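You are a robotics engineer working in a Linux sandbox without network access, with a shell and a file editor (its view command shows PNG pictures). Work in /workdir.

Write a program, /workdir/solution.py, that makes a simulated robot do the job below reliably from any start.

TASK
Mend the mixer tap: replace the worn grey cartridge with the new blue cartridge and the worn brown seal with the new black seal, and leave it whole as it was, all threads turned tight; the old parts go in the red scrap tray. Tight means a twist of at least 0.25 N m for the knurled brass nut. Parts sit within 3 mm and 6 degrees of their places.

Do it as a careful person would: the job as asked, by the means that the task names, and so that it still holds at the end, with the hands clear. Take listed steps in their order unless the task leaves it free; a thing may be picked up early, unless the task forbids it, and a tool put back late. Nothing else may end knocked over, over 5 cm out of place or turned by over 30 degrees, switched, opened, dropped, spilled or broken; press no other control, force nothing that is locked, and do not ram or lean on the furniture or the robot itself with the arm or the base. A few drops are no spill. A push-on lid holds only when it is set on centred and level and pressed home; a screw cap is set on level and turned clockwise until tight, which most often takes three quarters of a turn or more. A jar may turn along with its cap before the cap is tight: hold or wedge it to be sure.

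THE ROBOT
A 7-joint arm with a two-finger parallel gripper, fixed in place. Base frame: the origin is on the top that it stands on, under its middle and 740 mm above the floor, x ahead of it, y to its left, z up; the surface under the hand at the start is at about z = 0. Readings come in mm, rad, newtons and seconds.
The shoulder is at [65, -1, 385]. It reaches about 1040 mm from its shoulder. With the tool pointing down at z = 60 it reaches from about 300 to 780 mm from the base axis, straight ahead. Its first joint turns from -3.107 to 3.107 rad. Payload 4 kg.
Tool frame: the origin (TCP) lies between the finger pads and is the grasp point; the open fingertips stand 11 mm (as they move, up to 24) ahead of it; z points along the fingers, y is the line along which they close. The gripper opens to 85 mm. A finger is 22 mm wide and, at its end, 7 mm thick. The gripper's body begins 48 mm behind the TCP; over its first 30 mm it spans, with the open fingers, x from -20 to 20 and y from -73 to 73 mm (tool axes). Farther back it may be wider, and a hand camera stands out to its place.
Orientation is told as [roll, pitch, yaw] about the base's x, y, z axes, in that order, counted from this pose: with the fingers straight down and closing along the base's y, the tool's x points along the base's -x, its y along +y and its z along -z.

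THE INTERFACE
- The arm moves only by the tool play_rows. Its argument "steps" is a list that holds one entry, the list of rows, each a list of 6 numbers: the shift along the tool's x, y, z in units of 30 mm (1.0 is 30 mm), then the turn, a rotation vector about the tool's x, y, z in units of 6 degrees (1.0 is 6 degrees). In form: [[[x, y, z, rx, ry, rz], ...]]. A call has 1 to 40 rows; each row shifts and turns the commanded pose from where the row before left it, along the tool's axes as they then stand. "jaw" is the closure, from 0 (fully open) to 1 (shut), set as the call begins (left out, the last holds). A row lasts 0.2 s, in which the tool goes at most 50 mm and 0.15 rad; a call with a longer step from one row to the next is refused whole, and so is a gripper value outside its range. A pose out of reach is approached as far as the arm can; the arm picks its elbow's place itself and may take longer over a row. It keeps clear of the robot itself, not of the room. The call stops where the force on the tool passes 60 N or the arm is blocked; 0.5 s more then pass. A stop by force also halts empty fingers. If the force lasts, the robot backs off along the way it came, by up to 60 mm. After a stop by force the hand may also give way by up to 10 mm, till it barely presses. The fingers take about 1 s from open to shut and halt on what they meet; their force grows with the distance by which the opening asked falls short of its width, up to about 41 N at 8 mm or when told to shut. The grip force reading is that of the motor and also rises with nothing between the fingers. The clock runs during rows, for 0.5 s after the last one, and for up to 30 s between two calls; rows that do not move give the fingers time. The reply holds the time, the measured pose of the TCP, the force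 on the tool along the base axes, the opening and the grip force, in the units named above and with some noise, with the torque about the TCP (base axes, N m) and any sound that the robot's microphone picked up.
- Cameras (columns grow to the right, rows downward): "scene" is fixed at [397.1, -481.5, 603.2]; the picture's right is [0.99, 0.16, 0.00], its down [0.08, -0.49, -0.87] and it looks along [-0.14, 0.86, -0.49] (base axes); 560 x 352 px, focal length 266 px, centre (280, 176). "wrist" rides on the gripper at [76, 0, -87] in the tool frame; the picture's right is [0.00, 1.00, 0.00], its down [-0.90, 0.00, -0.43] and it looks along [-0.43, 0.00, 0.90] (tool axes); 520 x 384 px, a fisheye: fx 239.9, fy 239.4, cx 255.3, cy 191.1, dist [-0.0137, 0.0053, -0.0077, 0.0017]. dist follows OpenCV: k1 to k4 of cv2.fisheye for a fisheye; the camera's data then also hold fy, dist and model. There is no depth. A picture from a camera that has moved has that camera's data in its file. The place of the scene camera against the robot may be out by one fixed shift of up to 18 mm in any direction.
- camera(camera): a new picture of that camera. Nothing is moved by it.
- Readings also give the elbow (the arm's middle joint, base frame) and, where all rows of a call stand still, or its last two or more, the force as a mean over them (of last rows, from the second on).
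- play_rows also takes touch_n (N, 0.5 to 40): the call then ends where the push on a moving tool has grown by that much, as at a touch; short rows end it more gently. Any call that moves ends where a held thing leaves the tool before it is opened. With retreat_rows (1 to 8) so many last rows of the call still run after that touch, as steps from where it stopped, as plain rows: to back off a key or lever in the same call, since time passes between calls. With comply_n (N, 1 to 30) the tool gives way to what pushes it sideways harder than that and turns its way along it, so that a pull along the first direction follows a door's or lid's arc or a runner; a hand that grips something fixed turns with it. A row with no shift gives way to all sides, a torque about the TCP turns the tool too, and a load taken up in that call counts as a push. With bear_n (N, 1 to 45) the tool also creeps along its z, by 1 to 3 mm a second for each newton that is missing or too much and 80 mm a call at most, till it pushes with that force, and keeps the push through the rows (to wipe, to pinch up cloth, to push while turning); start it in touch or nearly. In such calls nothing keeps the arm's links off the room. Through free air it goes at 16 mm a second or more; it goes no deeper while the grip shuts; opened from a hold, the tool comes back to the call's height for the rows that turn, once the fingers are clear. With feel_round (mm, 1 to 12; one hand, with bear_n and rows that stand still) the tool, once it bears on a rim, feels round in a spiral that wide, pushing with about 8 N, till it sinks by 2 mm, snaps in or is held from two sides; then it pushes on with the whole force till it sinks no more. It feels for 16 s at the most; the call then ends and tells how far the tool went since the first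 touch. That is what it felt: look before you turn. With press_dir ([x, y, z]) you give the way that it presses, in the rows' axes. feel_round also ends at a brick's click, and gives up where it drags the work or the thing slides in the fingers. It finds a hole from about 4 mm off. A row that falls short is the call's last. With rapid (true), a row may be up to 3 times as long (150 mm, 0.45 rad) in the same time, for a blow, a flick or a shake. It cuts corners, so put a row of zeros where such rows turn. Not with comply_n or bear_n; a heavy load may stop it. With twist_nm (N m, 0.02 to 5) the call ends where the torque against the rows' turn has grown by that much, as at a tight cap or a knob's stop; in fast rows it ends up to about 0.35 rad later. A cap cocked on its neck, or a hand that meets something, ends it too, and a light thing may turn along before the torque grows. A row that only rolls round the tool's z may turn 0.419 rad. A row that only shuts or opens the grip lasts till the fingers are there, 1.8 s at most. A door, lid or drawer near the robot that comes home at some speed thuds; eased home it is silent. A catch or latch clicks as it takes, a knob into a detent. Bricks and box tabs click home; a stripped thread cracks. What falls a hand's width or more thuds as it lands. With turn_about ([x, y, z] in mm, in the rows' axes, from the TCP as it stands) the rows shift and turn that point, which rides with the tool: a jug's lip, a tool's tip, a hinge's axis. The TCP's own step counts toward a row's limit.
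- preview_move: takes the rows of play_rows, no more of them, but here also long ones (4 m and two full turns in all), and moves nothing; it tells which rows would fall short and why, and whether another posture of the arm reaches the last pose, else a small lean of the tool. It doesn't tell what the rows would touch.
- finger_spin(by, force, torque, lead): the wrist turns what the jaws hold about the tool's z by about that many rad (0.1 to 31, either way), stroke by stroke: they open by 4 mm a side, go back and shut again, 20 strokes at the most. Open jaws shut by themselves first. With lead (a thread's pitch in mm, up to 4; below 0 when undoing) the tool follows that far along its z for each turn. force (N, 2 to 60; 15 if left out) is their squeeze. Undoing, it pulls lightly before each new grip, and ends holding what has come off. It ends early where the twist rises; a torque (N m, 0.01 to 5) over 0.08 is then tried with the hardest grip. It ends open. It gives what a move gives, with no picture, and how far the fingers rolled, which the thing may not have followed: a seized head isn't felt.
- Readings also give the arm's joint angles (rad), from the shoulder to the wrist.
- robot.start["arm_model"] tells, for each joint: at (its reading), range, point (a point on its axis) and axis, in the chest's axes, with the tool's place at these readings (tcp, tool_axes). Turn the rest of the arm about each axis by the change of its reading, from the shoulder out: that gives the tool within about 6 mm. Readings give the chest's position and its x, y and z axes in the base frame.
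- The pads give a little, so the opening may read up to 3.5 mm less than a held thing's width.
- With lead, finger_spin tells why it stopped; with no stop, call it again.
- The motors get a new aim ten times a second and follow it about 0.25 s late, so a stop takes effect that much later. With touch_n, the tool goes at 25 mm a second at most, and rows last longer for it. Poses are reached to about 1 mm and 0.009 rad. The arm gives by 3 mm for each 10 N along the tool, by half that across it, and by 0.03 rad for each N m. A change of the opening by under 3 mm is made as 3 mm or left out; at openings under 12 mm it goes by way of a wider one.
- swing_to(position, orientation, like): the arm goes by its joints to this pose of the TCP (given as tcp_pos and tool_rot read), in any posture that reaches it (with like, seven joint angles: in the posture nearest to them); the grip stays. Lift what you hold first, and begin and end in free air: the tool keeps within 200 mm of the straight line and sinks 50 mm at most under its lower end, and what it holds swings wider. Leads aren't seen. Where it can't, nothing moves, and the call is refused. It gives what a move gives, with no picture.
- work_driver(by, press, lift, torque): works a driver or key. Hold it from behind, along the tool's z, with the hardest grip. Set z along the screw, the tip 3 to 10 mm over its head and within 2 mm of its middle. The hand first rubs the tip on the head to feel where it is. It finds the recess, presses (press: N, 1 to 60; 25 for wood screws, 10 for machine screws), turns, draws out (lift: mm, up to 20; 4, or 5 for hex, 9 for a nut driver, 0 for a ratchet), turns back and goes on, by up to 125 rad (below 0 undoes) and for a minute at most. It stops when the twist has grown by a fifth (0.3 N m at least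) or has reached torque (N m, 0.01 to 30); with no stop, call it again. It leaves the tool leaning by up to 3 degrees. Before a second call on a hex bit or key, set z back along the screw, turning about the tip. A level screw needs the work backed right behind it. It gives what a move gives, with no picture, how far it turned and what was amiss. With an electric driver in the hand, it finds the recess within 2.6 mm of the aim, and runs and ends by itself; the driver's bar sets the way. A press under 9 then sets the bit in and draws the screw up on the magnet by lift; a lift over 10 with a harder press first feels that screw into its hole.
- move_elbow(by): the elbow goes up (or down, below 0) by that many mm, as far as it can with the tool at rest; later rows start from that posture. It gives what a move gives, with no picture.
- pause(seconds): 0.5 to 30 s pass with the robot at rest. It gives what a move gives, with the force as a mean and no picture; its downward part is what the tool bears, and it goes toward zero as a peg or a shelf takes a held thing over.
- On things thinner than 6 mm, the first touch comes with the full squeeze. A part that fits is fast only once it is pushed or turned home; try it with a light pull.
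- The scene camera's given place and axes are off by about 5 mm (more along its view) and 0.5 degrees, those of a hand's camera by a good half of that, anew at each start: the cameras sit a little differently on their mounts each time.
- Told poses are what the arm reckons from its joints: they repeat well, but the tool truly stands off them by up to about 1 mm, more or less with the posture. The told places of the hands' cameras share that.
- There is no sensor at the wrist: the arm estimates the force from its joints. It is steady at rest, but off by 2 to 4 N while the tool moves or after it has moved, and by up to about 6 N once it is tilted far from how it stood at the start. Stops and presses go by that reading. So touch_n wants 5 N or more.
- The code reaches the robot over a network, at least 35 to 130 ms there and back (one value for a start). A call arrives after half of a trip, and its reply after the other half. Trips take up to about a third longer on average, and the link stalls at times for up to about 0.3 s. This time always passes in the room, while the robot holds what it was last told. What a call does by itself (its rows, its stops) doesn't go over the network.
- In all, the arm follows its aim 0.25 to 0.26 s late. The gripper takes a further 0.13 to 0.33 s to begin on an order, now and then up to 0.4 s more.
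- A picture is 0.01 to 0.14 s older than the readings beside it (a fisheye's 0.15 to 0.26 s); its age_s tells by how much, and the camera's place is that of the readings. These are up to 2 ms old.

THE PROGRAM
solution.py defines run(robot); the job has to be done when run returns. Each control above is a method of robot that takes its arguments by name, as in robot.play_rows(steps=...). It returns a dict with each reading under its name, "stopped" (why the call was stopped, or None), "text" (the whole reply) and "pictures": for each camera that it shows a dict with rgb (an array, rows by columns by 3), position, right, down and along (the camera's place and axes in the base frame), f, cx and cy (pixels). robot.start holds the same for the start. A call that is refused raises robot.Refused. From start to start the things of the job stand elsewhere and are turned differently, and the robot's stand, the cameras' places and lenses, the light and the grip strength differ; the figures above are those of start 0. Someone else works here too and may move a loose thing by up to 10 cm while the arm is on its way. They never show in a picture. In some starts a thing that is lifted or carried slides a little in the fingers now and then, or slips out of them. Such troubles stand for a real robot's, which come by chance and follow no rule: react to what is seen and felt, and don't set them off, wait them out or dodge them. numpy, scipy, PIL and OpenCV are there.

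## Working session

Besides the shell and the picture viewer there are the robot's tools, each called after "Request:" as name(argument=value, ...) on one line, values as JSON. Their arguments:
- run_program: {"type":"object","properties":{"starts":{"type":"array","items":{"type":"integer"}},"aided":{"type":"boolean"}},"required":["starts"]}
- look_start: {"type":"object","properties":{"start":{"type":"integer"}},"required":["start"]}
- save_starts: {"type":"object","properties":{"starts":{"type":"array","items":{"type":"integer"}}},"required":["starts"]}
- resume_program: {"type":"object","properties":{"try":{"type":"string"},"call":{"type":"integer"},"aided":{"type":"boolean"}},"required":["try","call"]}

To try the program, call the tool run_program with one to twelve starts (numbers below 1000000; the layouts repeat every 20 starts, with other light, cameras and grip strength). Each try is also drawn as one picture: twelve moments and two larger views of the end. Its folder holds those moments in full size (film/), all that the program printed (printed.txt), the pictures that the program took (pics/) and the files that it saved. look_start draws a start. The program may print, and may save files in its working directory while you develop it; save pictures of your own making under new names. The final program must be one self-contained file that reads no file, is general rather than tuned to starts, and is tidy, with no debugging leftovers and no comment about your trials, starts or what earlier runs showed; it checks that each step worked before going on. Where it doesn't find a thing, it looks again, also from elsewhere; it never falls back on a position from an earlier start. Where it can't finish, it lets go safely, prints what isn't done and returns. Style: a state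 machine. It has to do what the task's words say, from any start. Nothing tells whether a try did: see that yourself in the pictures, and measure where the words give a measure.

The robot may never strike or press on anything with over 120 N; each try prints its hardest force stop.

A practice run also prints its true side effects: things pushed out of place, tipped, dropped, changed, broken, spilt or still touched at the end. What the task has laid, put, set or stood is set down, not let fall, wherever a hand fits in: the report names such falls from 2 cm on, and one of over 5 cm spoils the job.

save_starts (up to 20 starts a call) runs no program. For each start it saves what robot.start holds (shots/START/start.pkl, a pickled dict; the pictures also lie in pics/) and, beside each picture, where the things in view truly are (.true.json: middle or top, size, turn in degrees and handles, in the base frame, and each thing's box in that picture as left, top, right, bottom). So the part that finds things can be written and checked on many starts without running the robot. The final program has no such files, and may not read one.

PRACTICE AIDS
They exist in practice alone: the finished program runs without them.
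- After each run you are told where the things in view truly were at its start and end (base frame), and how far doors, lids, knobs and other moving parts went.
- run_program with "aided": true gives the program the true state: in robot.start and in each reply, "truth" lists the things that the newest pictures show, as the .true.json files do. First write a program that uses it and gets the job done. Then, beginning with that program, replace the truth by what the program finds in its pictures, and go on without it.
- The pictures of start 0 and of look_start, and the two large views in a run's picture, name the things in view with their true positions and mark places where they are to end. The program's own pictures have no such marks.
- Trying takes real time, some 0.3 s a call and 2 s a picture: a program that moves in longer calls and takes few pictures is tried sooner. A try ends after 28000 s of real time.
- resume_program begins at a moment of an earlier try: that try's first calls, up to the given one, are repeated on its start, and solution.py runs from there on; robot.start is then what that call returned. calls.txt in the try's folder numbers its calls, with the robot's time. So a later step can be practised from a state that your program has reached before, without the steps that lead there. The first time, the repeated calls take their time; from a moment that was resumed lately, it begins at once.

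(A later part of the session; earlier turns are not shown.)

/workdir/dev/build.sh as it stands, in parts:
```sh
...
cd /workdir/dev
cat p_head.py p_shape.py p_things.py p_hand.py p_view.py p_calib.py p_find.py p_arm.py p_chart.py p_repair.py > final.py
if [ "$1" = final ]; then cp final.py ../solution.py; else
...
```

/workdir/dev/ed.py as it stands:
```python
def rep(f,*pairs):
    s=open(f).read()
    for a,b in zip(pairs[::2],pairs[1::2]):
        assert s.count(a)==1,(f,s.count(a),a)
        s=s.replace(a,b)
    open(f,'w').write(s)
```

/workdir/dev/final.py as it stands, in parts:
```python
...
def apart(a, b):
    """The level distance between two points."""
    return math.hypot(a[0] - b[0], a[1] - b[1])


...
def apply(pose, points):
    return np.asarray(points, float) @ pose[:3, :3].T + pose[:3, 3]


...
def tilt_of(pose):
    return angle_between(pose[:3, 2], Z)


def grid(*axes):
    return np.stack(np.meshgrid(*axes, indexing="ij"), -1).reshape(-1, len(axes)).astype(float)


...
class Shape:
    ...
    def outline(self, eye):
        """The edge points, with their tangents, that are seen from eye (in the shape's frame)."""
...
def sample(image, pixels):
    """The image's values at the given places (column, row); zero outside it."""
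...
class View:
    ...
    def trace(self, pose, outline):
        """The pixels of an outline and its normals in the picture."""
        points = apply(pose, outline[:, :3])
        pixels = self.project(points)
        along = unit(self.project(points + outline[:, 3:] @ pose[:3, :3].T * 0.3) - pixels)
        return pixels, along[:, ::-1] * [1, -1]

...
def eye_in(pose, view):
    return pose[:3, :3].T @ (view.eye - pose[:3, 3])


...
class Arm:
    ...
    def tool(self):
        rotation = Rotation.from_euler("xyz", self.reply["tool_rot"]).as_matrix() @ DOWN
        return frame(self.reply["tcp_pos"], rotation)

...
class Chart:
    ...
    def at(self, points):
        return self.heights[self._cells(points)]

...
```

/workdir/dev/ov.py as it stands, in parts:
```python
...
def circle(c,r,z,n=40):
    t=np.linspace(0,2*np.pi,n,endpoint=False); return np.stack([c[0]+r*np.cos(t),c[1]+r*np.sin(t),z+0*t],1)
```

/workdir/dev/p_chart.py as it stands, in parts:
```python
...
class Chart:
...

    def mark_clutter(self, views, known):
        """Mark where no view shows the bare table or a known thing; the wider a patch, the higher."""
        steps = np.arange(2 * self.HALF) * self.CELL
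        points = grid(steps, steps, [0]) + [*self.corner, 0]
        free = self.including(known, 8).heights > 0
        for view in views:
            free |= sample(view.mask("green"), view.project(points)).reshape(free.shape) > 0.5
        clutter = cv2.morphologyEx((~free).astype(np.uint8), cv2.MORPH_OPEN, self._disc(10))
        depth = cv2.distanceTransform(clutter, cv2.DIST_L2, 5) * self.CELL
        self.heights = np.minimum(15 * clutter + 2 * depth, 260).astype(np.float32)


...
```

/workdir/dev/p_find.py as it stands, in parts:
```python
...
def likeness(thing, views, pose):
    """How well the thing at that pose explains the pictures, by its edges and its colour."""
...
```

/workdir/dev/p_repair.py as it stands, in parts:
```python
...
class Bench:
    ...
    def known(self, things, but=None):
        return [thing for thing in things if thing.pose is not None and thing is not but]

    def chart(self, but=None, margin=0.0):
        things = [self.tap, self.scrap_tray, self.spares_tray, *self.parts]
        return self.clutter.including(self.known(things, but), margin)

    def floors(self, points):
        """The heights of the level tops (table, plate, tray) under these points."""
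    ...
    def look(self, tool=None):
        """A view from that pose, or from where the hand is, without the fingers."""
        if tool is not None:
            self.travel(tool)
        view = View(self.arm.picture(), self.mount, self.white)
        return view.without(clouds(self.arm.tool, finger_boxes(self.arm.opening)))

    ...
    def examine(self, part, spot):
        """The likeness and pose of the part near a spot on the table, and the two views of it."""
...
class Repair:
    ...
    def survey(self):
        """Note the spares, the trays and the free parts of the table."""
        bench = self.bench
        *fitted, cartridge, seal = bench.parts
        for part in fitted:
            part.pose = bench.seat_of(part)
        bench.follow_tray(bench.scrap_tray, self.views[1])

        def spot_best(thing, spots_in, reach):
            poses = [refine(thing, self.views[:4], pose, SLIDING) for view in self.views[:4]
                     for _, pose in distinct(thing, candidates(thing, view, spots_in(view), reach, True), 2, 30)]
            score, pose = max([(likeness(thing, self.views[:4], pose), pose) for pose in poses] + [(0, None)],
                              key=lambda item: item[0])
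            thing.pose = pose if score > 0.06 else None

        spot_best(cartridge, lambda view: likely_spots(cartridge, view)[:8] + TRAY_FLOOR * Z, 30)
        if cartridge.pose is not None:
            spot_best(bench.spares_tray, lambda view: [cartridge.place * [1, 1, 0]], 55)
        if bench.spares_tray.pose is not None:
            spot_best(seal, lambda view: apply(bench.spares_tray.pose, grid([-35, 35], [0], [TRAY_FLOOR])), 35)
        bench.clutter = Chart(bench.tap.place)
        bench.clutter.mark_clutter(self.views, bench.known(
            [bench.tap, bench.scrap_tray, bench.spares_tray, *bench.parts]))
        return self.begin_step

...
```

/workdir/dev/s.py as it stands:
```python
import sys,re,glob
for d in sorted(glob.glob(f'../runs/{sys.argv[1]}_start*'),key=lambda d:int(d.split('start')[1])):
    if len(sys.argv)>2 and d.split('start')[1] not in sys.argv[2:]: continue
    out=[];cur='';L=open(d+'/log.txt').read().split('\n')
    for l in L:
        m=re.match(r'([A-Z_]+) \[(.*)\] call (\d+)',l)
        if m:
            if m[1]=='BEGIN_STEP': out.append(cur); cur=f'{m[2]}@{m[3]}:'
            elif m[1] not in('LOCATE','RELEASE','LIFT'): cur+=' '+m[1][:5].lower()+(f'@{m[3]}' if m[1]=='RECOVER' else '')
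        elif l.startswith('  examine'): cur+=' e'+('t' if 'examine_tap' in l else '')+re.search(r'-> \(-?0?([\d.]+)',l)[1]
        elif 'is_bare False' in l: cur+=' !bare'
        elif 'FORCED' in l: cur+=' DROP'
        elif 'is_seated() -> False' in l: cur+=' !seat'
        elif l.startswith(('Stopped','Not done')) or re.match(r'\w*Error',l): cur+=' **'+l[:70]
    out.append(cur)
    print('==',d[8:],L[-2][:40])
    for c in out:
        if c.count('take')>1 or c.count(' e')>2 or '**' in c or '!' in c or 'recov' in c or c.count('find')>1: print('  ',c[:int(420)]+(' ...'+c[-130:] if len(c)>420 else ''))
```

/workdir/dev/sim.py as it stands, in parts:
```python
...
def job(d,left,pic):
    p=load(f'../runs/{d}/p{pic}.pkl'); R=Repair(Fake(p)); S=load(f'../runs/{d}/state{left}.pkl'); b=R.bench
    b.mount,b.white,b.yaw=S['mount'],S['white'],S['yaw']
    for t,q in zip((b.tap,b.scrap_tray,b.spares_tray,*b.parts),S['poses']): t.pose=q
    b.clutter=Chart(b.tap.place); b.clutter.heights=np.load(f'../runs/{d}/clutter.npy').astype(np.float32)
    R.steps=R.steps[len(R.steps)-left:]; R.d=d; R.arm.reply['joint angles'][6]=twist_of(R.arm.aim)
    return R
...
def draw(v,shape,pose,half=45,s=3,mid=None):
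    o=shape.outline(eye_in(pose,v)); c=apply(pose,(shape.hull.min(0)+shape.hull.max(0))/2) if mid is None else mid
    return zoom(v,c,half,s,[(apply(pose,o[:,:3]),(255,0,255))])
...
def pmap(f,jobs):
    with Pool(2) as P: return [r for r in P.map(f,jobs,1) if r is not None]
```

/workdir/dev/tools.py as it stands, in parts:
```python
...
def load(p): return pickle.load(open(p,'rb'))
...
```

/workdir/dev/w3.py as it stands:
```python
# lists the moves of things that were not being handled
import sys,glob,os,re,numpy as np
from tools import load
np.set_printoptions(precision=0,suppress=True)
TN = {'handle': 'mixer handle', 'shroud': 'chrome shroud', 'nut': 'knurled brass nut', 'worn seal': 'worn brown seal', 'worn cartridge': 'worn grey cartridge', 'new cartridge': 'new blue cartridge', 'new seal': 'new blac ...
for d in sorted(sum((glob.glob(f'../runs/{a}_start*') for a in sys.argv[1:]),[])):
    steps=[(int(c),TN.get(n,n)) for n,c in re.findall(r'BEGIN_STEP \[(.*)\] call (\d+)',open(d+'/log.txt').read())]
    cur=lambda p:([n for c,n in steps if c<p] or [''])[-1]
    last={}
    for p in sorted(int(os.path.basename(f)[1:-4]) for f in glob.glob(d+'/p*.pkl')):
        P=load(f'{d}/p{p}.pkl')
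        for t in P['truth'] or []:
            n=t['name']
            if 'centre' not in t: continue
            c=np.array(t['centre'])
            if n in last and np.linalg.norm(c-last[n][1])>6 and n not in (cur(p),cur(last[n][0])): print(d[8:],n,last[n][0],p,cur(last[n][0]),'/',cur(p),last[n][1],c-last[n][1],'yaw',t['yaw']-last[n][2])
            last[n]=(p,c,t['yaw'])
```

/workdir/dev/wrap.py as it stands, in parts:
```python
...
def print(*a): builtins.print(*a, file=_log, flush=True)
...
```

Request:
run_program(starts=[0,1,2,3,5,6,7,8,9,14,17,19], aided=true)

```text
start 0: the program ran to its end; ended at 388 s after 256 calls; force stops 0; side effects: none; picture: runs/029_start0/film.png
truly, at the start (base frame, mm): new blue cartridge middle [293.0, 247.0, 40.0], turned 29.0 degrees; new black seal middle [242.0, 219.0, 8.0], turned 29.0 degrees; chrome shroud middle [327.0, 449.0, 87.0], turned 41.0 degrees; mixer handle middle [348.0, 425.0, 119.0], turned 41.0 degrees; red scrap tray top [485.0, 557.0, 4.0], turned 41.0 degrees; tap leaflet middle [233.0, 643.0, 133.0], turned 26.0 degrees
truly, at the end (base frame, mm): new blue cartridge middle [257.0, 336.0, 15.0], turned 71.0 degrees; new black seal middle [242.0, 218.0, 8.0], turned 29.0 degrees; pressure ring middle [490.0, 352.0, 4.0], turned 41.0 degrees; chrome shroud middle [515.0, 406.0, 19.0], turned 86.0 degrees; mixer handle middle [237.0, 371.0, 13.0], turned 73.0 degrees; knurled brass nut middle [402.0, 301.0, 16.0], turned 46.0 degrees; worn grey cartridge middle [508.0, 562.0, 40.0], turned 40.0 degrees; worn brown seal middle [462.0, 552.0, 8.0], turned 40.0 degrees; red scrap tray top [486.0, 559.0, 4.0], turned 41.0 degrees; spares tray middle [267.0, 231.0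, 8.0], turned 29.0 degrees; tap leaflet middle [233.0, 643.0, 133.0], turned 26.0 degrees
left 8

start 1: the program ran to its end; ended at 1034 s after 661 calls; force stops 0; side effects: none; picture: runs/029_start1/film.png
truly, at the start (base frame, mm): new blue cartridge middle [362.0, 241.0, 40.0], turned -6.0 degrees; new black seal middle [304.0, 247.0, 8.0], turned -6.0 degrees; chrome shroud middle [502.0, 285.0, 87.0], turned 2.0 degrees; mixer handle middle [503.0, 254.0, 119.0], turned 2.0 degrees; red scrap tray top [693.0, 271.0, 4.0], turned 2.0 degrees; tap leaflet middle [395.0, 521.0, 133.0], turned -15.0 degrees; spares tray middle [332.0, 244.0, 8.0], turned -6.0 degrees
truly, at the end (base frame, mm): new blue cartridge middle [503.0, 285.0, 89.0], turned 2.0 degrees; chrome shroud middle [579.0, 180.0, 25.0], turned -152.0 degrees; mixer handle middle [466.0, 144.0, 13.0], turned 91.0 degrees; knurled brass nut middle [502.0, 285.0, 85.0], turned -88.0 degrees; worn grey cartridge middle [709.0, 270.0, 19.0], turned 100.0 degrees; worn brown seal middle [772.0, 313.0, 21.0], turned 1.0 degrees; red scrap tray top [715.0, 270.0, 4.0], turned -4.0 degrees; red scrap tray middle [715.0, 270.0, 8.0], turned -4.0 degrees; spares tray middle [330.0, 244.0, 8.0], turned -5.0 degrees
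left 4

start 2: the program ran to its end; ended at 567 s after 334 calls; force stops 0; side effects: wj tap cartridge old was dropped, not set down; picture: runs/029_start2/film.png
truly, at the start (base frame, mm): new blue cartridge middle [382.0, -116.0, 40.0], turned -40.0 degrees; new black seal middle [337.0, -79.0, 8.0], turned -40.0 degrees; chrome shroud middle [571.0, -110.0, 87.0], turned -39.0 degrees; mixer handle middle [551.0, -135.0, 119.0], turned -39.0 degrees; red scrap tray top [706.0, -246.0, 4.0], turned -39.0 degrees; tap leaflet middle [661.0, 61.0, 133.0], turned -47.0 degrees; spares tray middle [359.0, -97.0, 8.0], turned -40.0 degrees; red scrap tray middle [706.0, -246.0, 8.0], turned -39.0 degrees
truly, at the end (base frame, mm): new blue cartridge middle [382.0, -116.0, 40.0], turned -40.0 degrees; new black seal middle [337.0, -79.0, 8.0], turned -40.0 degrees; pressure ring middle [617.0, -303.0, 4.0], turned -39.0 degrees; chrome shroud middle [538.0, -231.0, 19.0], turned 16.0 degrees; mixer handle middle [480.0, -27.0, 13.0], turned -6.0 degrees; knurled brass nut middle [483.0, -222.0, 16.0], turned -90.0 degrees; worn grey cartridge middle [706.0, -152.0, 15.0], turned -135.0 degrees; worn brown seal middle [722.0, -248.0, 8.0], turned 132.0 degrees; red scrap tray top [718.0, -261.0, 4.0], turned -47.0 degrees; basin mixer box middle [354.0, 400.0, 30.0], turned -36.0 degrees
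left 9

start 3: the program ran to its end; ended at 376 s after 243 calls; force stops 0; side effects: none; picture: runs/029_start3/film.png
truly, at the start (base frame, mm): new blue cartridge middle [314.0, 263.0, 40.0], turned -15.0 degrees; new black seal middle [258.0, 278.0, 8.0], turned -15.0 degrees; chrome shroud middle [487.0, 213.0, 87.0], turned -7.0 degrees; mixer handle middle [483.0, 182.0, 119.0], turned -7.0 degrees; red scrap tray top [673.0, 171.0, 4.0], turned -7.0 degrees; tap leaflet middle [513.0, 449.0, 133.0], turned 0.0 degrees; spares tray middle [285.0, 271.0, 8.0], turned -15.0 degrees; red scrap tray middle [673.0, 171.0, 8.0], turned -7.0 degrees
truly, at the end (base frame, mm): new blue cartridge middle [314.0, 263.0, 40.0], turned -15.0 degrees; new black seal middle [258.0, 278.0, 8.0], turned -15.0 degrees; pressure ring middle [540.0, 17.0, 4.0], turned 7.0 degrees; chrome shroud middle [182.0, 215.0, 25.0], turned -112.0 degrees; mixer handle middle [406.0, 55.0, 13.0], turned 137.0 degrees; knurled brass nut middle [355.0, 134.0, 16.0], turned -6.0 degrees; worn grey cartridge middle [486.0, 212.0, 90.0], turned -7.0 degrees; worn brown seal middle [507.0, 72.0, 4.0], turned 23.0 degrees; red scrap tray top [673.0, 171.0, 4.0], turned -7.0 degrees; basin mixer box middle [30.0, 528.0, 30.0], turned -4.0 degrees; spares tray middle [285.0, 271.0, 8.0], turned -15.0 degrees
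left 10

start 5: the program ran to its end; ended at 701 s after 392 calls; force stops 0; side effects: none; picture: runs/029_start5/film.png
truly, at the start (base frame, mm): new blue cartridge middle [386.0, 47.0, 40.0], turned -29.0 degrees; new black seal middle [336.0, 75.0, 8.0], turned -29.0 degrees; chrome shroud middle [506.0, 216.0, 87.0], turned 7.0 degrees; mixer handle middle [510.0, 185.0, 119.0], turned 7.0 degrees; red scrap tray top [697.0, 219.0, 4.0], turned 7.0 degrees; tap leaflet middle [543.0, 445.0, 133.0], turned 9.0 degrees; basin mixer box middle [-11.0, 417.0, 30.0], turned 10.0 degrees
truly, at the end (base frame, mm): new blue cartridge middle [386.0, 47.0, 40.0], turned -29.0 degrees; new black seal middle [336.0, 75.0, 8.0], turned -29.0 degrees; pressure ring middle [526.0, 37.0, 4.0], turned 7.0 degrees; chrome shroud middle [368.0, 200.0, 19.0], turned 7.0 degrees; mixer handle middle [361.0, 310.0, 39.0], turned -80.0 degrees; knurled brass nut middle [562.0, 114.0, 16.0], turned 60.0 degrees; worn grey cartridge middle [506.0, 216.0, 89.0], turned 7.0 degrees; worn brown seal middle [619.0, 265.0, 15.0], turned 131.0 degrees; red scrap tray top [700.0, 228.0, 4.0], turned 10.0 degrees; basin mixer box middle [-11.0, 417.0, 30.0], turned 10.0 degrees
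left 10

start 6: the program ran to its end; ended at 486 s after 334 calls; force stops 0; side effects: none; picture: runs/029_start6/film.png
truly, at the start (base frame, mm): new blue cartridge middle [426.0, 22.0, 40.0], turned -30.0 degrees; new black seal middle [376.0, 51.0, 8.0], turned -30.0 degrees; chrome shroud middle [540.0, 164.0, 87.0], turned -4.0 degrees; mixer handle middle [538.0, 132.0, 119.0], turned -4.0 degrees; red scrap tray top [728.0, 131.0, 4.0], turned -4.0 degrees
truly, at the end (base frame, mm): new blue cartridge middle [437.0, 111.0, 15.0], turned 43.0 degrees; new black seal middle [374.0, 48.0, 8.0], turned -30.0 degrees; pressure ring middle [631.0, 105.0, 4.0], turned -4.0 degrees; chrome shroud middle [536.0, 26.0, 19.0], turned 50.0 degrees; mixer handle middle [431.0, 160.0, 13.0], turned 40.0 degrees; knurled brass nut middle [576.0, 68.0, 22.0], turned 74.0 degrees; worn grey cartridge middle [718.0, 117.0, 40.0], turned -5.0 degrees; worn brown seal middle [755.0, 147.0, 8.0], turned -172.0 degrees; red scrap tray top [757.0, 135.0, 4.0], turned 8.0 degrees; red scrap tray middle [757.0, 135.0, 8.0], turned 8.0 degrees
left 8

start 7: the program ran to its end; ended at 990 s after 669 calls; force stops 0; side effects: none; picture: runs/029_start7/film.png
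truly, at the start (base frame, mm): new blue cartridge middle [318.0, 236.0, 40.0], turned -13.0 degrees; new black seal middle [262.0, 249.0, 8.0], turned -13.0 degrees; chrome shroud middle [514.0, 246.0, 87.0], turned -4.0 degrees; mixer handle middle [512.0, 215.0, 119.0], turned -4.0 degrees; red scrap tray top [702.0, 214.0, 4.0], turned -4.0 degrees; tap leaflet middle [451.0, 499.0, 133.0], turned 15.0 degrees; spares tray middle [289.0, 243.0, 8.0], turned -13.0 degrees; basin mixer box middle [42.0, 538.0, 30.0], turned -1.0 degrees
truly, at the end (base frame, mm): chrome shroud middle [515.0, 247.0, 87.0], turned -4.0 degrees; mixer handle middle [512.0, 215.0, 119.0], turned -4.0 degrees; worn grey cartridge middle [726.0, 230.0, 40.0], turned -32.0 degrees; worn brown seal middle [692.0, 232.0, 20.0], turned -93.0 degrees; red scrap tray top [704.0, 214.0, 4.0], turned -4.0 degrees; red scrap tray middle [704.0, 214.0, 8.0], turned -4.0 degrees
left 0

start 8: the program ran to its end; ended at 933 s after 634 calls; force stops 0; side effects: none; picture: runs/029_start8/film.png
truly, at the start (base frame, mm): new blue cartridge middle [302.0, 243.0, 40.0], turned 9.0 degrees; new black seal middle [245.0, 234.0, 8.0], turned 9.0 degrees; chrome shroud middle [352.0, 434.0, 87.0], turned 39.0 degrees; mixer handle middle [372.0, 410.0, 119.0], turned 39.0 degrees; red scrap tray top [512.0, 539.0, 4.0], turned 39.0 degrees; spares tray middle [272.0, 238.0, 8.0], turned 9.0 degrees
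truly, at the end (base frame, mm): chrome shroud middle [352.0, 434.0, 87.0], turned 48.0 degrees; mixer handle middle [372.0, 410.0, 119.0], turned 40.0 degrees; worn grey cartridge middle [492.0, 498.0, 40.0], turned 38.0 degrees; worn brown seal middle [489.0, 538.0, 8.0], turned 35.0 degrees; red scrap tray top [512.0, 539.0, 4.0], turned 39.0 degrees; red scrap tray middle [512.0, 539.0, 8.0], turned 39.0 degrees
left 0

start 9: the program ran to its end; ended at 1056 s after 694 calls; force stops 0; side effects: none; picture: runs/029_start9/film.png
truly, at the start (base frame, mm): new blue cartridge middle [132.0, 354.0, 40.0], turned 9.0 degrees; new black seal middle [75.0, 345.0, 8.0], turned 9.0 degrees; chrome shroud middle [204.0, 538.0, 87.0], turned 42.0 degrees; mixer handle middle [226.0, 515.0, 119.0], turned 42.0 degrees; red scrap tray top [358.0, 651.0, 4.0], turned 42.0 degrees; basin mixer box middle [-333.0, 400.0, 30.0], turned 45.0 degrees; spares tray middle [102.0, 349.0, 8.0], turned 9.0 degrees; tap leaflet middle [69.0, 727.0, 133.0], turned 56.0 degrees
truly, at the end (base frame, mm): chrome shroud middle [204.0, 538.0, 87.0], turned 33.0 degrees; mixer handle middle [226.0, 516.0, 119.0], turned 43.0 degrees; worn grey cartridge middle [314.0, 642.0, 40.0], turned 45.0 degrees; worn brown seal middle [351.0, 631.0, 8.0], turned -24.0 degrees; red scrap tray top [359.0, 653.0, 4.0], turned 42.0 degrees; red scrap tray middle [359.0, 653.0, 8.0], turned 42.0 degrees; tap leaflet middle [69.0, 727.0, 133.0], turned 56.0 degrees
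left 0

start 14: the program ran to its end; ended at 354 s after 227 calls; force stops 0; side effects: wj tap seal old was dropped, not set down; picture: runs/029_start14/film.png
truly, at the start (base frame, mm): new blue cartridge middle [264.0, 291.0, 40.0], turned -9.0 degrees; new black seal middle [206.0, 300.0, 8.0], turned -9.0 degrees; chrome shroud middle [438.0, 278.0, 87.0], turned 6.0 degrees; mixer handle middle [441.0, 247.0, 119.0], turned 6.0 degrees; red scrap tray top [629.0, 278.0, 4.0], turned 6.0 degrees
truly, at the end (base frame, mm): new blue cartridge middle [264.0, 291.0, 40.0], turned -9.0 degrees; new black seal middle [206.0, 300.0, 8.0], turned -9.0 degrees; pressure ring middle [491.0, 143.0, 4.0], turned 32.0 degrees; chrome shroud middle [591.0, 424.0, 19.0], turned 132.0 degrees; mixer handle middle [364.0, 159.0, 13.0], turned 85.0 degrees; knurled brass nut middle [692.0, 110.0, 22.0], turned 149.0 degrees; worn grey cartridge middle [452.0, 280.0, 105.0], turned 6.0 degrees; worn brown seal middle [538.0, 426.0, 4.0], turned -16.0 degrees; red scrap tray top [659.0, 295.0, 4.0], turned 15.0 degrees; tap leaflet middle [526.0, 556.0, 133.0], turned 3.0 degrees; red scrap tray middle [659.0, 295.0, 8.0], turned 15.0 degrees
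left 10

start 17: the program ran to its end; ended at 884 s after 586 calls; force stops 0; side effects: none; picture: runs/029_start17/film.png
truly, at the start (base frame, mm): new blue cartridge middle [303.0, 183.0, 40.0], turned 2.0 degrees; new black seal middle [246.0, 181.0, 8.0], turned 2.0 degrees; chrome shroud middle [491.0, 217.0, 87.0], turned -4.0 degrees; mixer handle middle [489.0, 185.0, 119.0], turned -4.0 degrees; red scrap tray top [679.0, 184.0, 4.0], turned -4.0 degrees; red scrap tray middle [679.0, 184.0, 8.0], turned -4.0 degrees
truly, at the end (base frame, mm): chrome shroud middle [491.0, 217.0, 87.0], turned -4.0 degrees; mixer handle middle [489.0, 185.0, 119.0], turned -5.0 degrees; worn grey cartridge middle [708.0, 170.0, 40.0], turned 3.0 degrees; worn brown seal middle [658.0, 198.0, 8.0], turned -5.0 degrees; red scrap tray top [680.0, 184.0, 4.0], turned -4.0 degrees; red scrap tray middle [680.0, 184.0, 8.0], turned -4.0 degrees
left 0

start 19: the program ran to its end; ended at 393 s after 257 calls; force stops 0; side effects: none; picture: runs/029_start19/film.png
truly, at the start (base frame, mm): new blue cartridge middle [371.0, 67.0, 40.0], turned 1.0 degrees; new black seal middle [313.0, 66.0, 8.0], turned 1.0 degrees; chrome shroud middle [549.0, 80.0, 87.0], turned -7.0 degrees; mixer handle middle [545.0, 49.0, 119.0], turned -7.0 degrees; red scrap tray top [735.0, 37.0, 4.0], turned -7.0 degrees; tap leaflet middle [599.0, 319.0, 133.0], turned -7.0 degrees; spares tray middle [341.0, 67.0, 8.0], turned 1.0 degrees
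truly, at the end (base frame, mm): 
left 9
```

```bash
cd /workdir/dev; python s.py 029; python w3.py 029
```

```text
== 029_start0 Not done: new cartridge fitted; new seal
   new cartridge@223: e.29 take fit DROP recov@242 e.30 take **Stopped: there is no room to grip the new cartridge. let_g withd repor **Not done: new cartridge fitted; new seal fitted; pressure ring fitted;
== 029_start1 Not done: shroud fitted; handle fitted.
   shroud@57: take set_d DROP recov@69 e.55
   nut@82: take unscr set_d DROP recov@135 e.57
   worn seal@174: take set_d DROP recov@189 e.26 e.02 e.24 e.04 take set_d e.30
   worn cartridge@264: take set_d DROP recov@277 e.37 take set_d e.31
   new cartridge@311: e.30 take fit DROP recov@329 !seat et.00 e.36 take set_d e.28 take fit press
   shroud@565: e.55 take set_d DROP recov@583 e.30 take e.33 take e.27 take e.32 take set_d e.27 e.28 take **Stopped: there is no room to grip the shroud. let_g withd repor **Not done: shroud fitted; handle fitted.
== 029_start2 Not done: worn cartridge in the scrap tr
   handle@33: take set_d DROP recov@48 e.66
   worn seal@177: take set_d DROP recov@196 e.38 take set_d e.39
   worn cartridge@229: take set_d DROP recov@242 e.20 e.12 e.17 e.11 e.20 e.07 e.16 e.08 e.13 e.21 take **Stopped: there is no room to grip the worn cartridge. let_g withd repor **Not done: worn cartridge in the scrap tray; new cartridge fitted; new 
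== 029_start3 Not done: worn seal in the scrap tray; w
   handle@34: take set_d DROP recov@46 e.51
   shroud@59: take set_d DROP recov@72 e.31
   nut@88: take unscr set_d DROP recov@149 e.40
   pressure ring@162: take set_d DROP recov@175 take set_d e.16
   worn seal@202: !seat et.04 e.05 **Stopped: the worn seal is not to be found. let_g withd repor **Not done: worn seal in the scrap tray; worn cartridge in the scrap tra
== 029_start5 Not done: worn seal in the scrap tray; w
   handle@33: take set_d DROP recov@45 e.18 e.23 e.16 e.18 e.19 e.15 e.15 e.10 e.12 e.25 e.14 e.12
   worn seal@273: take set_d DROP recov@289 e.18 e.00 e.18 take set_d e.00 e.12 **Stopped: the worn seal is not to be found. let_g withd repor **Not done: worn seal in the scrap tray; worn cartridge in the scrap tra
== 029_start6 Not done: new cartridge fitted; new seal
   shroud@56: take set_d DROP recov@69 e.56
   nut@82: take unscr set_d DROP recov@136 e.37
   pressure ring@150: take set_d DROP recov@162 e.67
   worn seal@175: take set_d DROP recov@198 e.41 take set_d e.41
   new cartridge@255: e.29 take fit DROP recov@273 !seat et.00 e.05 e.06 e.08 **Stopped: the new cartridge is not to be found. let_g withd repor **Not done: new cartridge fitted; new seal fitted; pressure ring fitted;
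== 029_start7 The tap is mended.
   nut@82: take unscr set_d DROP recov@135 e.16 e.04 e.44
   worn cartridge@226: take set_d DROP recov@239 e.21 e.10 e.11 e.08 e.16 e.05 e.09 e.00 take set_d e.29
   nut@453: e.45 take set_d DROP recov@474 e.45 take set_d e.31 take fit tight press
== 029_start8 The tap is mended.
   pressure ring@146: take set_d DROP recov@159 e.13 e.10 e.13 e.21 e.65
   nut@363: e.42 take fit DROP recov@380 take tight press
   shroud@471: e.42 take fit DROP recov@488 e.58 take set_d e.22 take set_d e.43 take e.40 take fit press
== 029_start9 The tap is mended.
   pressure ring@150: take set_d DROP recov@163 e.12 e.15 e.12 e.14 e.38
   worn seal@209: take set_d DROP recov@225 e.35 take set_d e.41
   worn cartridge@258: take set_d !bare !bare !bare !bare !bare e.31
   new cartridge@295: e.27 take fit DROP recov@314 press take fit press
   shroud@538: e.43 take fit set_d e.39 take fit press
   handle@601: e.64 take fit recov@617 e.20 e.14 e.13 e.49 take fit press
== 029_start14 Not done: worn seal in the scrap tray; w
   handle@35: take set_d DROP recov@50 e.60
   shroud@63: take set_d DROP recov@76 e.12 e.16 e.48
   nut@107: take unscr set_d DROP recov@161 e.45
   worn seal@199: take set_d recov@213 e.39 take **Stopped: there is no room to grip the worn seal. let_g withd repor **Not done: worn seal in the scrap tray; worn cartridge in the scrap tra
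== 029_start17 The tap is mended.
   worn cartridge@200: take set_d DROP recov@215 e.30 take set_d e.29
   handle@479: e.13 e.59 take fit DROP recov@506 e.66 take fit recov@529 e.64 take fit press
== 029_start19 Not done: worn cartridge in the scrap tr
   shroud@57: take set_d DROP recov@72 e.39
   nut@85: take unscr set_d DROP recov@139 e.43
   worn seal@177: take set_d DROP recov@192 e.51 take set_d e.39
   worn cartridge@225: take set_d DROP recov@243 e.33 take **Stopped: there is no room to grip the worn cartridge. let_g withd repor **Not done: worn cartridge in the scrap tray; new cartridge fitted; new 
029_start0 chrome shroud 160 168 pressure ring / pressure ring [446. 403.  19.] [69.  3.  0.] yaw -1.0
029_start1 red scrap tray 61 76 chrome shroud / chrome shroud [693. 271.   8.] [11. -1.  0.] yaw -3.0
029_start1 tap leaflet 196 199 worn brown seal / worn brown seal [394. 522. 133.] [-6.  8.  0.] yaw 1.0
029_start1 worn brown seal 269 284 worn grey cartridge / worn grey cartridge [667. 295.  20.] [104.  18.   0.] yaw -12.0
029_start1 red scrap tray 269 284 worn grey cartridge / worn grey cartridge [704. 270.   8.] [10.  0.  0.] yaw -3.0
029_start1 tap leaflet 630 634 chrome shroud / chrome shroud [388. 530. 133.] [-11.   8.   0.] yaw 2.0
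029_start14 red scrap tray 111 168 knurled brass nut / knurled brass nut [629. 278.   8.] [30. 17.  0.] yaw 9.0
029_start14 worn grey cartridge 203 220 worn brown seal / worn brown seal [438. 278.  89.] [14.  2. 16.] yaw 0.0
029_start17 mixer handle 137 145 knurled brass nut / knurled brass nut [441.  81.  13.] [-55. -15.   0.] yaw 6.0
029_start2 worn brown seal 233 249 worn grey cartridge / worn grey cartridge [ 711. -236.    8.] [ 11. -12.   0.] yaw -5.0
029_start2 red scrap tray 233 249 worn grey cartridge / worn grey cartridge [ 705. -246.    8.] [ 13. -15.   0.] yaw -8.0
029_start3 worn brown seal 182 191 pressure ring / pressure ring [486. 213.  87.] [   7. -104.  -20.] yaw 34.0
029_start3 worn brown seal 191 199 pressure ring / pressure ring [493. 109.  67.] [ 14. -37. -63.] yaw -4.0
029_start5 red scrap tray 342 347 worn brown seal / worn brown seal [697. 219.   8.] [2. 9. 0.] yaw 3.0
029_start6 red scrap tray 60 144 chrome shroud / knurled brass nut [728. 131.   8.] [29.  4.  0.] yaw 12.0
029_start6 mixer handle 271 281 new blue cartridge / new blue cartridge [427. 155.  13.] [4. 5. 0.] yaw 17.0
029_start7 tap leaflet 282 285 worn grey cartridge / worn grey cartridge [451. 499. 133.] [-11.  29.   0.] yaw -8.0
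```

```bash
cd /workdir/dev; cat > lg.sh <<'E'
#!/bin/bash
# lg.sh run from to [width]
sed 's/q \[[^]]*\]//; s/play_//; s/Tz [-0-9.]* //; s/ t [0-9.]* \[/ [/; s/: the force on the tool changed.*/ touch/' ../runs/$1/log.txt | awk -v a=$2 -v b=$3 '/^    \.[0-9]+ /{n=substr($1,2)+0} n>b{exit} n>=a' | tr -s ' ' | cut -c1-${4:-150}
E
chmod +x lg.sh; ./lg.sh 029_start7 279 287; cat > w4.py <<'E'
from sim import *
ims=[]
for d,p in (('029_start7',282),('029_start1',196),('029_start19',10)):
    R=job(d,14,p); b=R.bench
    g=grid(np.arange(-400,400,2),np.arange(-400,400,2),[0]); h=b.chart().at(apply(b.tap.pose,g)).reshape(400,400).T[::-1]
    im=cv2.applyColorMap(np.clip(h,0,255).astype(np.uint8),cv2.COLORMAP_JET)
    for f in glob.glob(f'../runs/{d}/p?.pkl')+glob.glob(f'../runs/{d}/p1?.pkl'):
        for t in load(f)['truth']:
            if 'leaflet' in t['name']: T=t
    q=apply(np.linalg.inv(b.tap.pose),T['centre']); cv2.circle(im,(int(q[0]/2+200),int(200-q[1]/2)),3,(255,255,255),-1); print({k:v for k,v in T.items() if k in('size','yaw','foot_top_z')},q)
    ims.append(np.vstack([im,cv2.resize(load(f'../runs/{d}/p{p}.pkl')['rgb'][...,::-1],(400,295))]))
cv2.imwrite('/tmp/a.png',np.hstack(ims))
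E
python w4.py
```

```text
 .280 11 [-121.1 29.4 240.4] L0.2 F [-1.2, 0.5, 0.4] w 85.2 
 .281 1 [-120.7 29.4 240.1] L0.2 F [-1.0, 0.7, 0.6] w 85.2 
 T [87.9 74.7 36. ] tilt 0 yaw -32.0 [0.0, 72.0]
 .283 35 [-301.4 178. 161.3] L0.3 F [0.0, 0.1, 2.1] w 85.6 
 .284 1 [-301.4 177.3 161.3] L0.3 F [0.0, 0.9, 0.9] w 85.2 
 .286 6 [-416.8 177.3 141.7] L0.2 F [-1.1, 1.4, 0.7] w 85.2 
 .287 1 [-416.4 177.5 142. ] L0.2 F [-1.1, 1.6, 0.8] w 85.2 
 examine(worn cartridge) -> (0.16 <[-428.7 173.4 67.9] tilt 176 yaw -30>) p288 1.1s
{'size': [420.0, 193.0, 265.0], 'yaw': 15.0, 'foot_top_z': [0.0, 265.0]} [-78.33 247.42 133.  ]
{'size': [420.0, 193.0, 265.0], 'yaw': -15.0, 'foot_top_z': [0.0, 265.0]} [-98.77 239.2  133.  ]
{'size': [420.0, 193.0, 265.0], 'yaw': -7.0, 'foot_top_z': [0.0, 265.0]} [ 20.66 243.34 133.  ]
```

View /tmp/a.png

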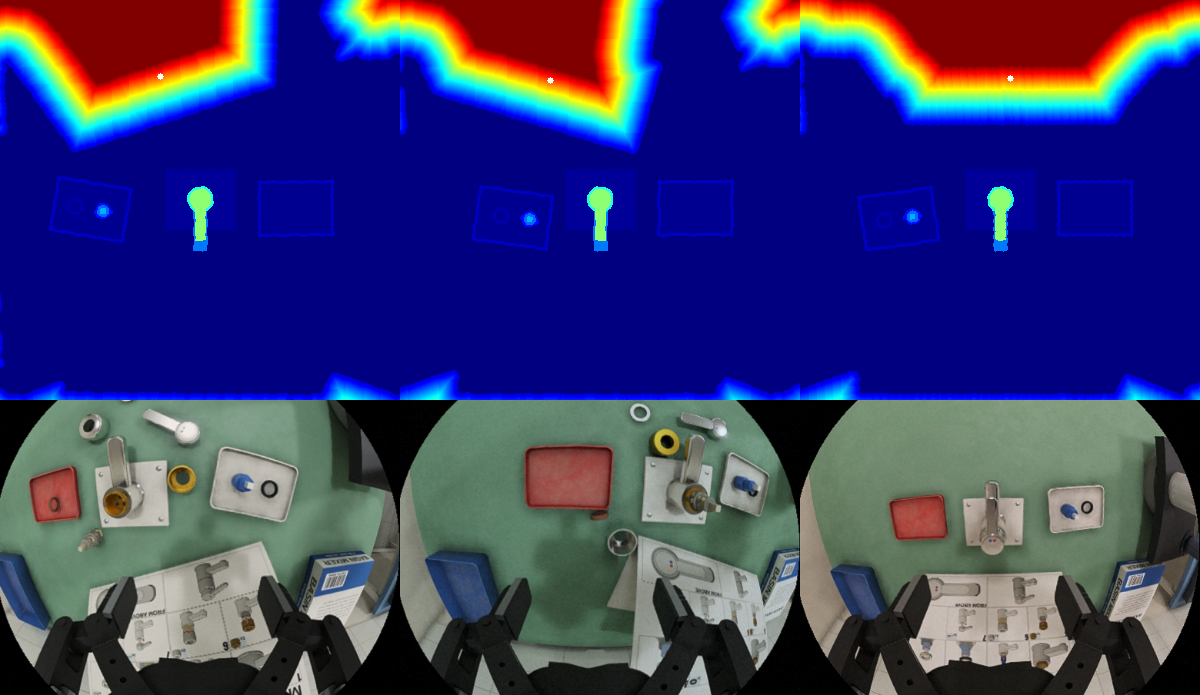

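```bash
cd /workdir/dev; python - <<'E'
from ed import rep
rep('p_chart.py','''    def mark_clutter(self, views, known):
        """Mark where no view shows the bare table or a known thing; the wider a patch, the higher."""''','''    def mark_clutter(self, views, known, behind):
        """Mark where no view shows the bare table or a known thing.

        Such a patch is taken to rise from its rim, and also in the direction behind, like a stand.
        """''',
'''        self.heights = np.minimum(15 * clutter + 2 * depth, 260).astype(np.float32)
''','''        offsets = (points - points.mean(0)).reshape(*free.shape, 3)
        front = (offsets @ behind)[(clutter > 0) & (np.linalg.norm(offsets, axis=2) < 330)].min(initial=330)
        depth = np.maximum(depth, offsets @ behind - max(front, 60))
        self.heights = (clutter * np.minimum(15 + 2 * depth, 275)).astype(np.float32)
''')
rep('p_repair.py','''        bench.clutter.mark_clutter(self.views, bench.known(
            [bench.tap, bench.scrap_tray, bench.spares_tray, *bench.parts]))''','''        things = bench.known([bench.tap, bench.scrap_tray, bench.spares_tray, *bench.parts])
        bench.clutter.mark_clutter(self.views, things, bench.tap.pose[:3, 1])''')
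E
cat > ex.py <<'E'
from sim import *
import re
TN = {'handle': 'mixer handle', 'shroud': 'chrome shroud', 'nut': 'knurled brass nut', 'worn seal': 'worn brown seal', 'worn cartridge': 'worn grey cartridge', 'new cartridge': 'new blue cartridge', 'new seal': 'new black seal','pressure ring':'pressure ring'}
def cases(*runs):
    out=[]
    for d in sorted(sum((glob.glob(f'../runs/{a}_start*') for a in runs),[])):
        pics=sorted(int(os.path.basename(f)[1:-4]) for f in glob.glob(d+'/p*.pkl')); left=15; rec=False
        for l in open(d+'/log.txt'):
            if l.startswith('BEGIN_STEP'): left-=1; rec=False
            if l.startswith('RECOVER'): rec=True
            m=re.match(r'  examine\((.*)\) -> \((-?[\d.]+) (?:<\[([^\]]*)\])?.* p(\d+)',l)
            if m: p=int(m[4]); out.append(dict(d=d[8:],left=left,name=m[1],score=float(m[2]),a=pics[pics.index(p)-1],b=p,rec=rec))
    return out
def setup(c):
    R=job(c['d'],c['left'],c['a']); b=R.bench; vs=[look(R,c['a']),look(R,c['b'])]; part=R.part
    t0,t1=vs[0].tool[:3,3],vs[1].tool[:3,3]; spot=(t0+(t1-t0)*105/115)*[1,1,0]
    T=[t for v in vs for t in v.pic['truth'] if t['name']==TN[part.name]]
    it=iter(vs); b.looks=lambda tools:vs
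    return R,part,vs,spot,(T[0] if T else None)
E
cat > w5.py <<'E'
from ex import *
def f(c):
    R,part,vs,spot,T=setup(c); s,pose,views=R.bench.examine(part,spot)
    if pose is None: return
    mid=apply(pose,part.middle); err=np.linalg.norm(mid-T['centre']) if T else 999
    c.update(s=s,pose=pose,err=err,near=apart(spot,T['centre']) if T else 999,ttilt=T and T['tilt'],tilt=math.degrees(tilt_of(pose)),gap=apply(pose,part.shape.hull)[:,2].min()-R.bench.floors([mid])[0],
      each=[likeness(part,[v],pose) for v in views],op=[sample(v.open,v.trace(pose,part.shape.outline(eye_in(pose,v)))[0]).mean() for v in views],
      im=np.hstack([cv2.resize(draw(v,part.shape,pose,half=max(45,part.radius*1.7),s=2),(150,150),interpolation=cv2.INTER_AREA) for v in vs]))
    return c
r=pmap(f,[c for c in cases('029') if c['rec']]); pickle.dump(r,open('/tmp/r.pkl','wb'))
ims=[]
for k,c in enumerate(r):
    if (c['err']<6 and c['s']>.27 and abs((c['tilt']-c['ttilt']+90)%180-90)<12) or c['s']<.115 and c['near']>30: continue
    print(k,c['d'][9:],c['b'],c['name'],f"s{c['s']:.2f} err{c['err']:.0f} near{c['near']:.0f} tilt {c['tilt']:.0f}/{c['ttilt']} gap{c['gap']:.0f}",np.array(c['each']),np.array(c['op']))
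    im=c['im'].copy(); cv2.putText(im,f"{k}",(2,14),0,.5,(255,255,0),1); ims.append(im)
while len(ims)%5: ims.append(ims[0]*0)
cv2.imwrite('/tmp/a.png',np.vstack([np.hstack(ims[i:i+5]) for i in range(0,len(ims),5)])[...,::-1])
E
time python w5.py
```

```text
3 1 202 worn seal s0.26 err4 near0 tilt 90/90 gap-3 [0.21 0.17] [0.82 0.85]
5 1 217 worn seal s0.27 err11 near38 tilt 91/90 gap7 [0.   0.25] [0.44 0.73]
7 1 264 worn seal s0.21 err1 near2 tilt 90/90 gap0 [0.27 0.19] [1.   0.91]
13 1 608 shroud s0.26 err4 near3 tilt 173/164 gap0 [0.3 0.2] [0.9 1. ]
16 1 651 shroud s0.27 err4 near9 tilt 90/90 gap-4 [0.3  0.17] [1.   0.96]
19 14 89 shroud s0.12 err201 near201 tilt 90/180 gap0 [0.17 0.06] [0.51 0.67]
20 14 95 shroud s0.15 err210 near241 tilt 97/180 gap2 [ 0.17 -0.01] [0.48 0.03]
29 19 152 nut s0.43 err999 near999 tilt 180/None gap0 [0.3 0.5] [0.9  0.87]
31 19 225 worn seal s0.38 err999 near999 tilt 0/None gap0 [0.37 0.28] [1. 1.]
32 19 256 worn cartridge s0.33 err999 near999 tilt 90/None gap-0 [0.31 0.26] [0.9  0.91]
36 2 255 worn cartridge s0.20 err1 near1 tilt 90/90 gap0 [0.2  0.15] [0.97 0.99]
38 2 274 worn cartridge s0.17 err558 near565 tilt 178/90 gap-4 [0.19 0.11] [1. 1.]
39 2 280 worn cartridge s0.15 err561 near549 tilt 176/90 gap-5 [0.11 0.15] [1. 1.]
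40 2 290 worn cartridge s0.20 err64 near70 tilt 179/90 gap5 [0.14 0.19] [1. 1.]
42 2 305 worn cartridge s0.12 err40 near48 tilt 177/90 gap-4 [0.12 0.1 ] [1. 1.]
45 2 333 worn cartridge s0.19 err999 near999 tilt 177/None gap0 [0.16 0.17] [1. 1.]
49 3 202 pressure ring s0.17 err64 near59 tilt 0/0 gap-0 [0.18 0.08] [1. 1.]
51 5 65 handle s0.19 err310 near302 tilt 111/90 gap5 [0.22 0.13] [1. 1.]
52 5 82 handle s0.16 err155 near157 tilt 91/90 gap-3 [0.18 0.09] [0.71 0.42]
53 5 91 handle s0.19 err271 near265 tilt 180/90 gap0 [0.02 0.27] [0.61 0.69]
54 5 97 handle s0.18 err283 near281 tilt 106/90 gap2 [0.02 0.27] [0.5  0.92]
55 5 106 handle s0.15 err125 near91 tilt 179/90 gap-8 [0.19 0.08] [0.63 0.88]
56 5 112 handle s0.15 err194 near211 tilt 88/90 gap-8 [0.17 0.09] [0.89 0.74]
59 5 138 handle s0.25 err2 near28 tilt 84/90 gap-2 [0.27 0.2 ] [1. 1.]
60 5 148 handle s0.14 err205 near220 tilt 87/90 gap-4 [0.18 0.06] [0.71 0.59]
62 5 302 worn seal s0.17 err7 near1 tilt 0/137 gap0 [0.22 0.06] [0.74 0.63]
64 5 326 worn seal s0.19 err7 near17 tilt 0/137 gap-0 [0.33 0.05] [0.73 0.65]
65 5 373 worn seal s0.13 err10 near3 tilt 5/129 gap-3 [0.17 0.06] [0.75 0.59]
66 6 82 shroud s0.56 err999 near999 tilt 180/None gap0 [0.59 0.34] [1. 1.]
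69 6 211 worn seal s0.41 err999 near999 tilt 0/None gap-0 [0.38 0.33] [1. 1.]
74 7 149 nut s0.16 err49 near16 tilt 91/12 gap-0 [-0.    0.37] [0.43 0.68]
77 7 252 worn cartridge s0.21 err2 near1 tilt 0/0 gap-0 [0.2  0.18] [1. 1.]
81 7 288 worn cartridge s0.15 err999 near999 tilt 90/None gap0 [0.16 0.13] [1. 1.]
88 8 172 pressure ring s0.13 err163 near168 tilt 85/0 gap0 [0.   0.15] [0.2  0.71]
90 8 187 pressure ring s0.13 err138 near122 tilt 90/0 gap0 [0.   0.16] [0.64 1.  ]
91 8 193 pressure ring s0.14 err77 near53 tilt 84/0 gap2 [0.14 0.01] [0.56 0.14]
93 8 501 shroud s0.58 err999 near999 tilt 180/None gap-0 [0.53 0.47] [0.83 1.  ]
94 8 524 shroud s0.22 err8 near2 tilt 90/90 gap0 [0.17 0.18] [0.81 1.  ]
98 9 182 pressure ring s0.16 err123 near128 tilt 90/180 gap0 [0.02 0.19] [0.64 1.  ]
99 9 191 pressure ring s0.12 err164 near136 tilt 75/180 gap10 [0.   0.07] [0.47 0.75]
100 9 197 pressure ring s0.14 err149 near154 tilt 90/180 gap0 [0.01 0.16] [0.75 0.99]
101 9 203 pressure ring s0.14 err184 near206 tilt 90/180 gap0 [ 0.16 -0.01] [0.47 0.51]
104 9 630 handle s0.20 err112 near102 tilt 90/0 gap0 [0.22 0.09] [0.7  0.49]
105 9 636 handle s0.14 err102 near97 tilt 82/0 gap-4 [0.13 0.13] [0.73 0.72]
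106 9 645 handle s0.13 err99 near85 tilt 84/0 gap-0 [0.18 0.06] [0.72 0.7 ]
107 9 651 handle s0.40 err36 near36 tilt 175/0 gap5 [0.35 0.39] [0.72 0.81]
real	1m28.502s
user	2m53.718s
sys	0m0.876s
```

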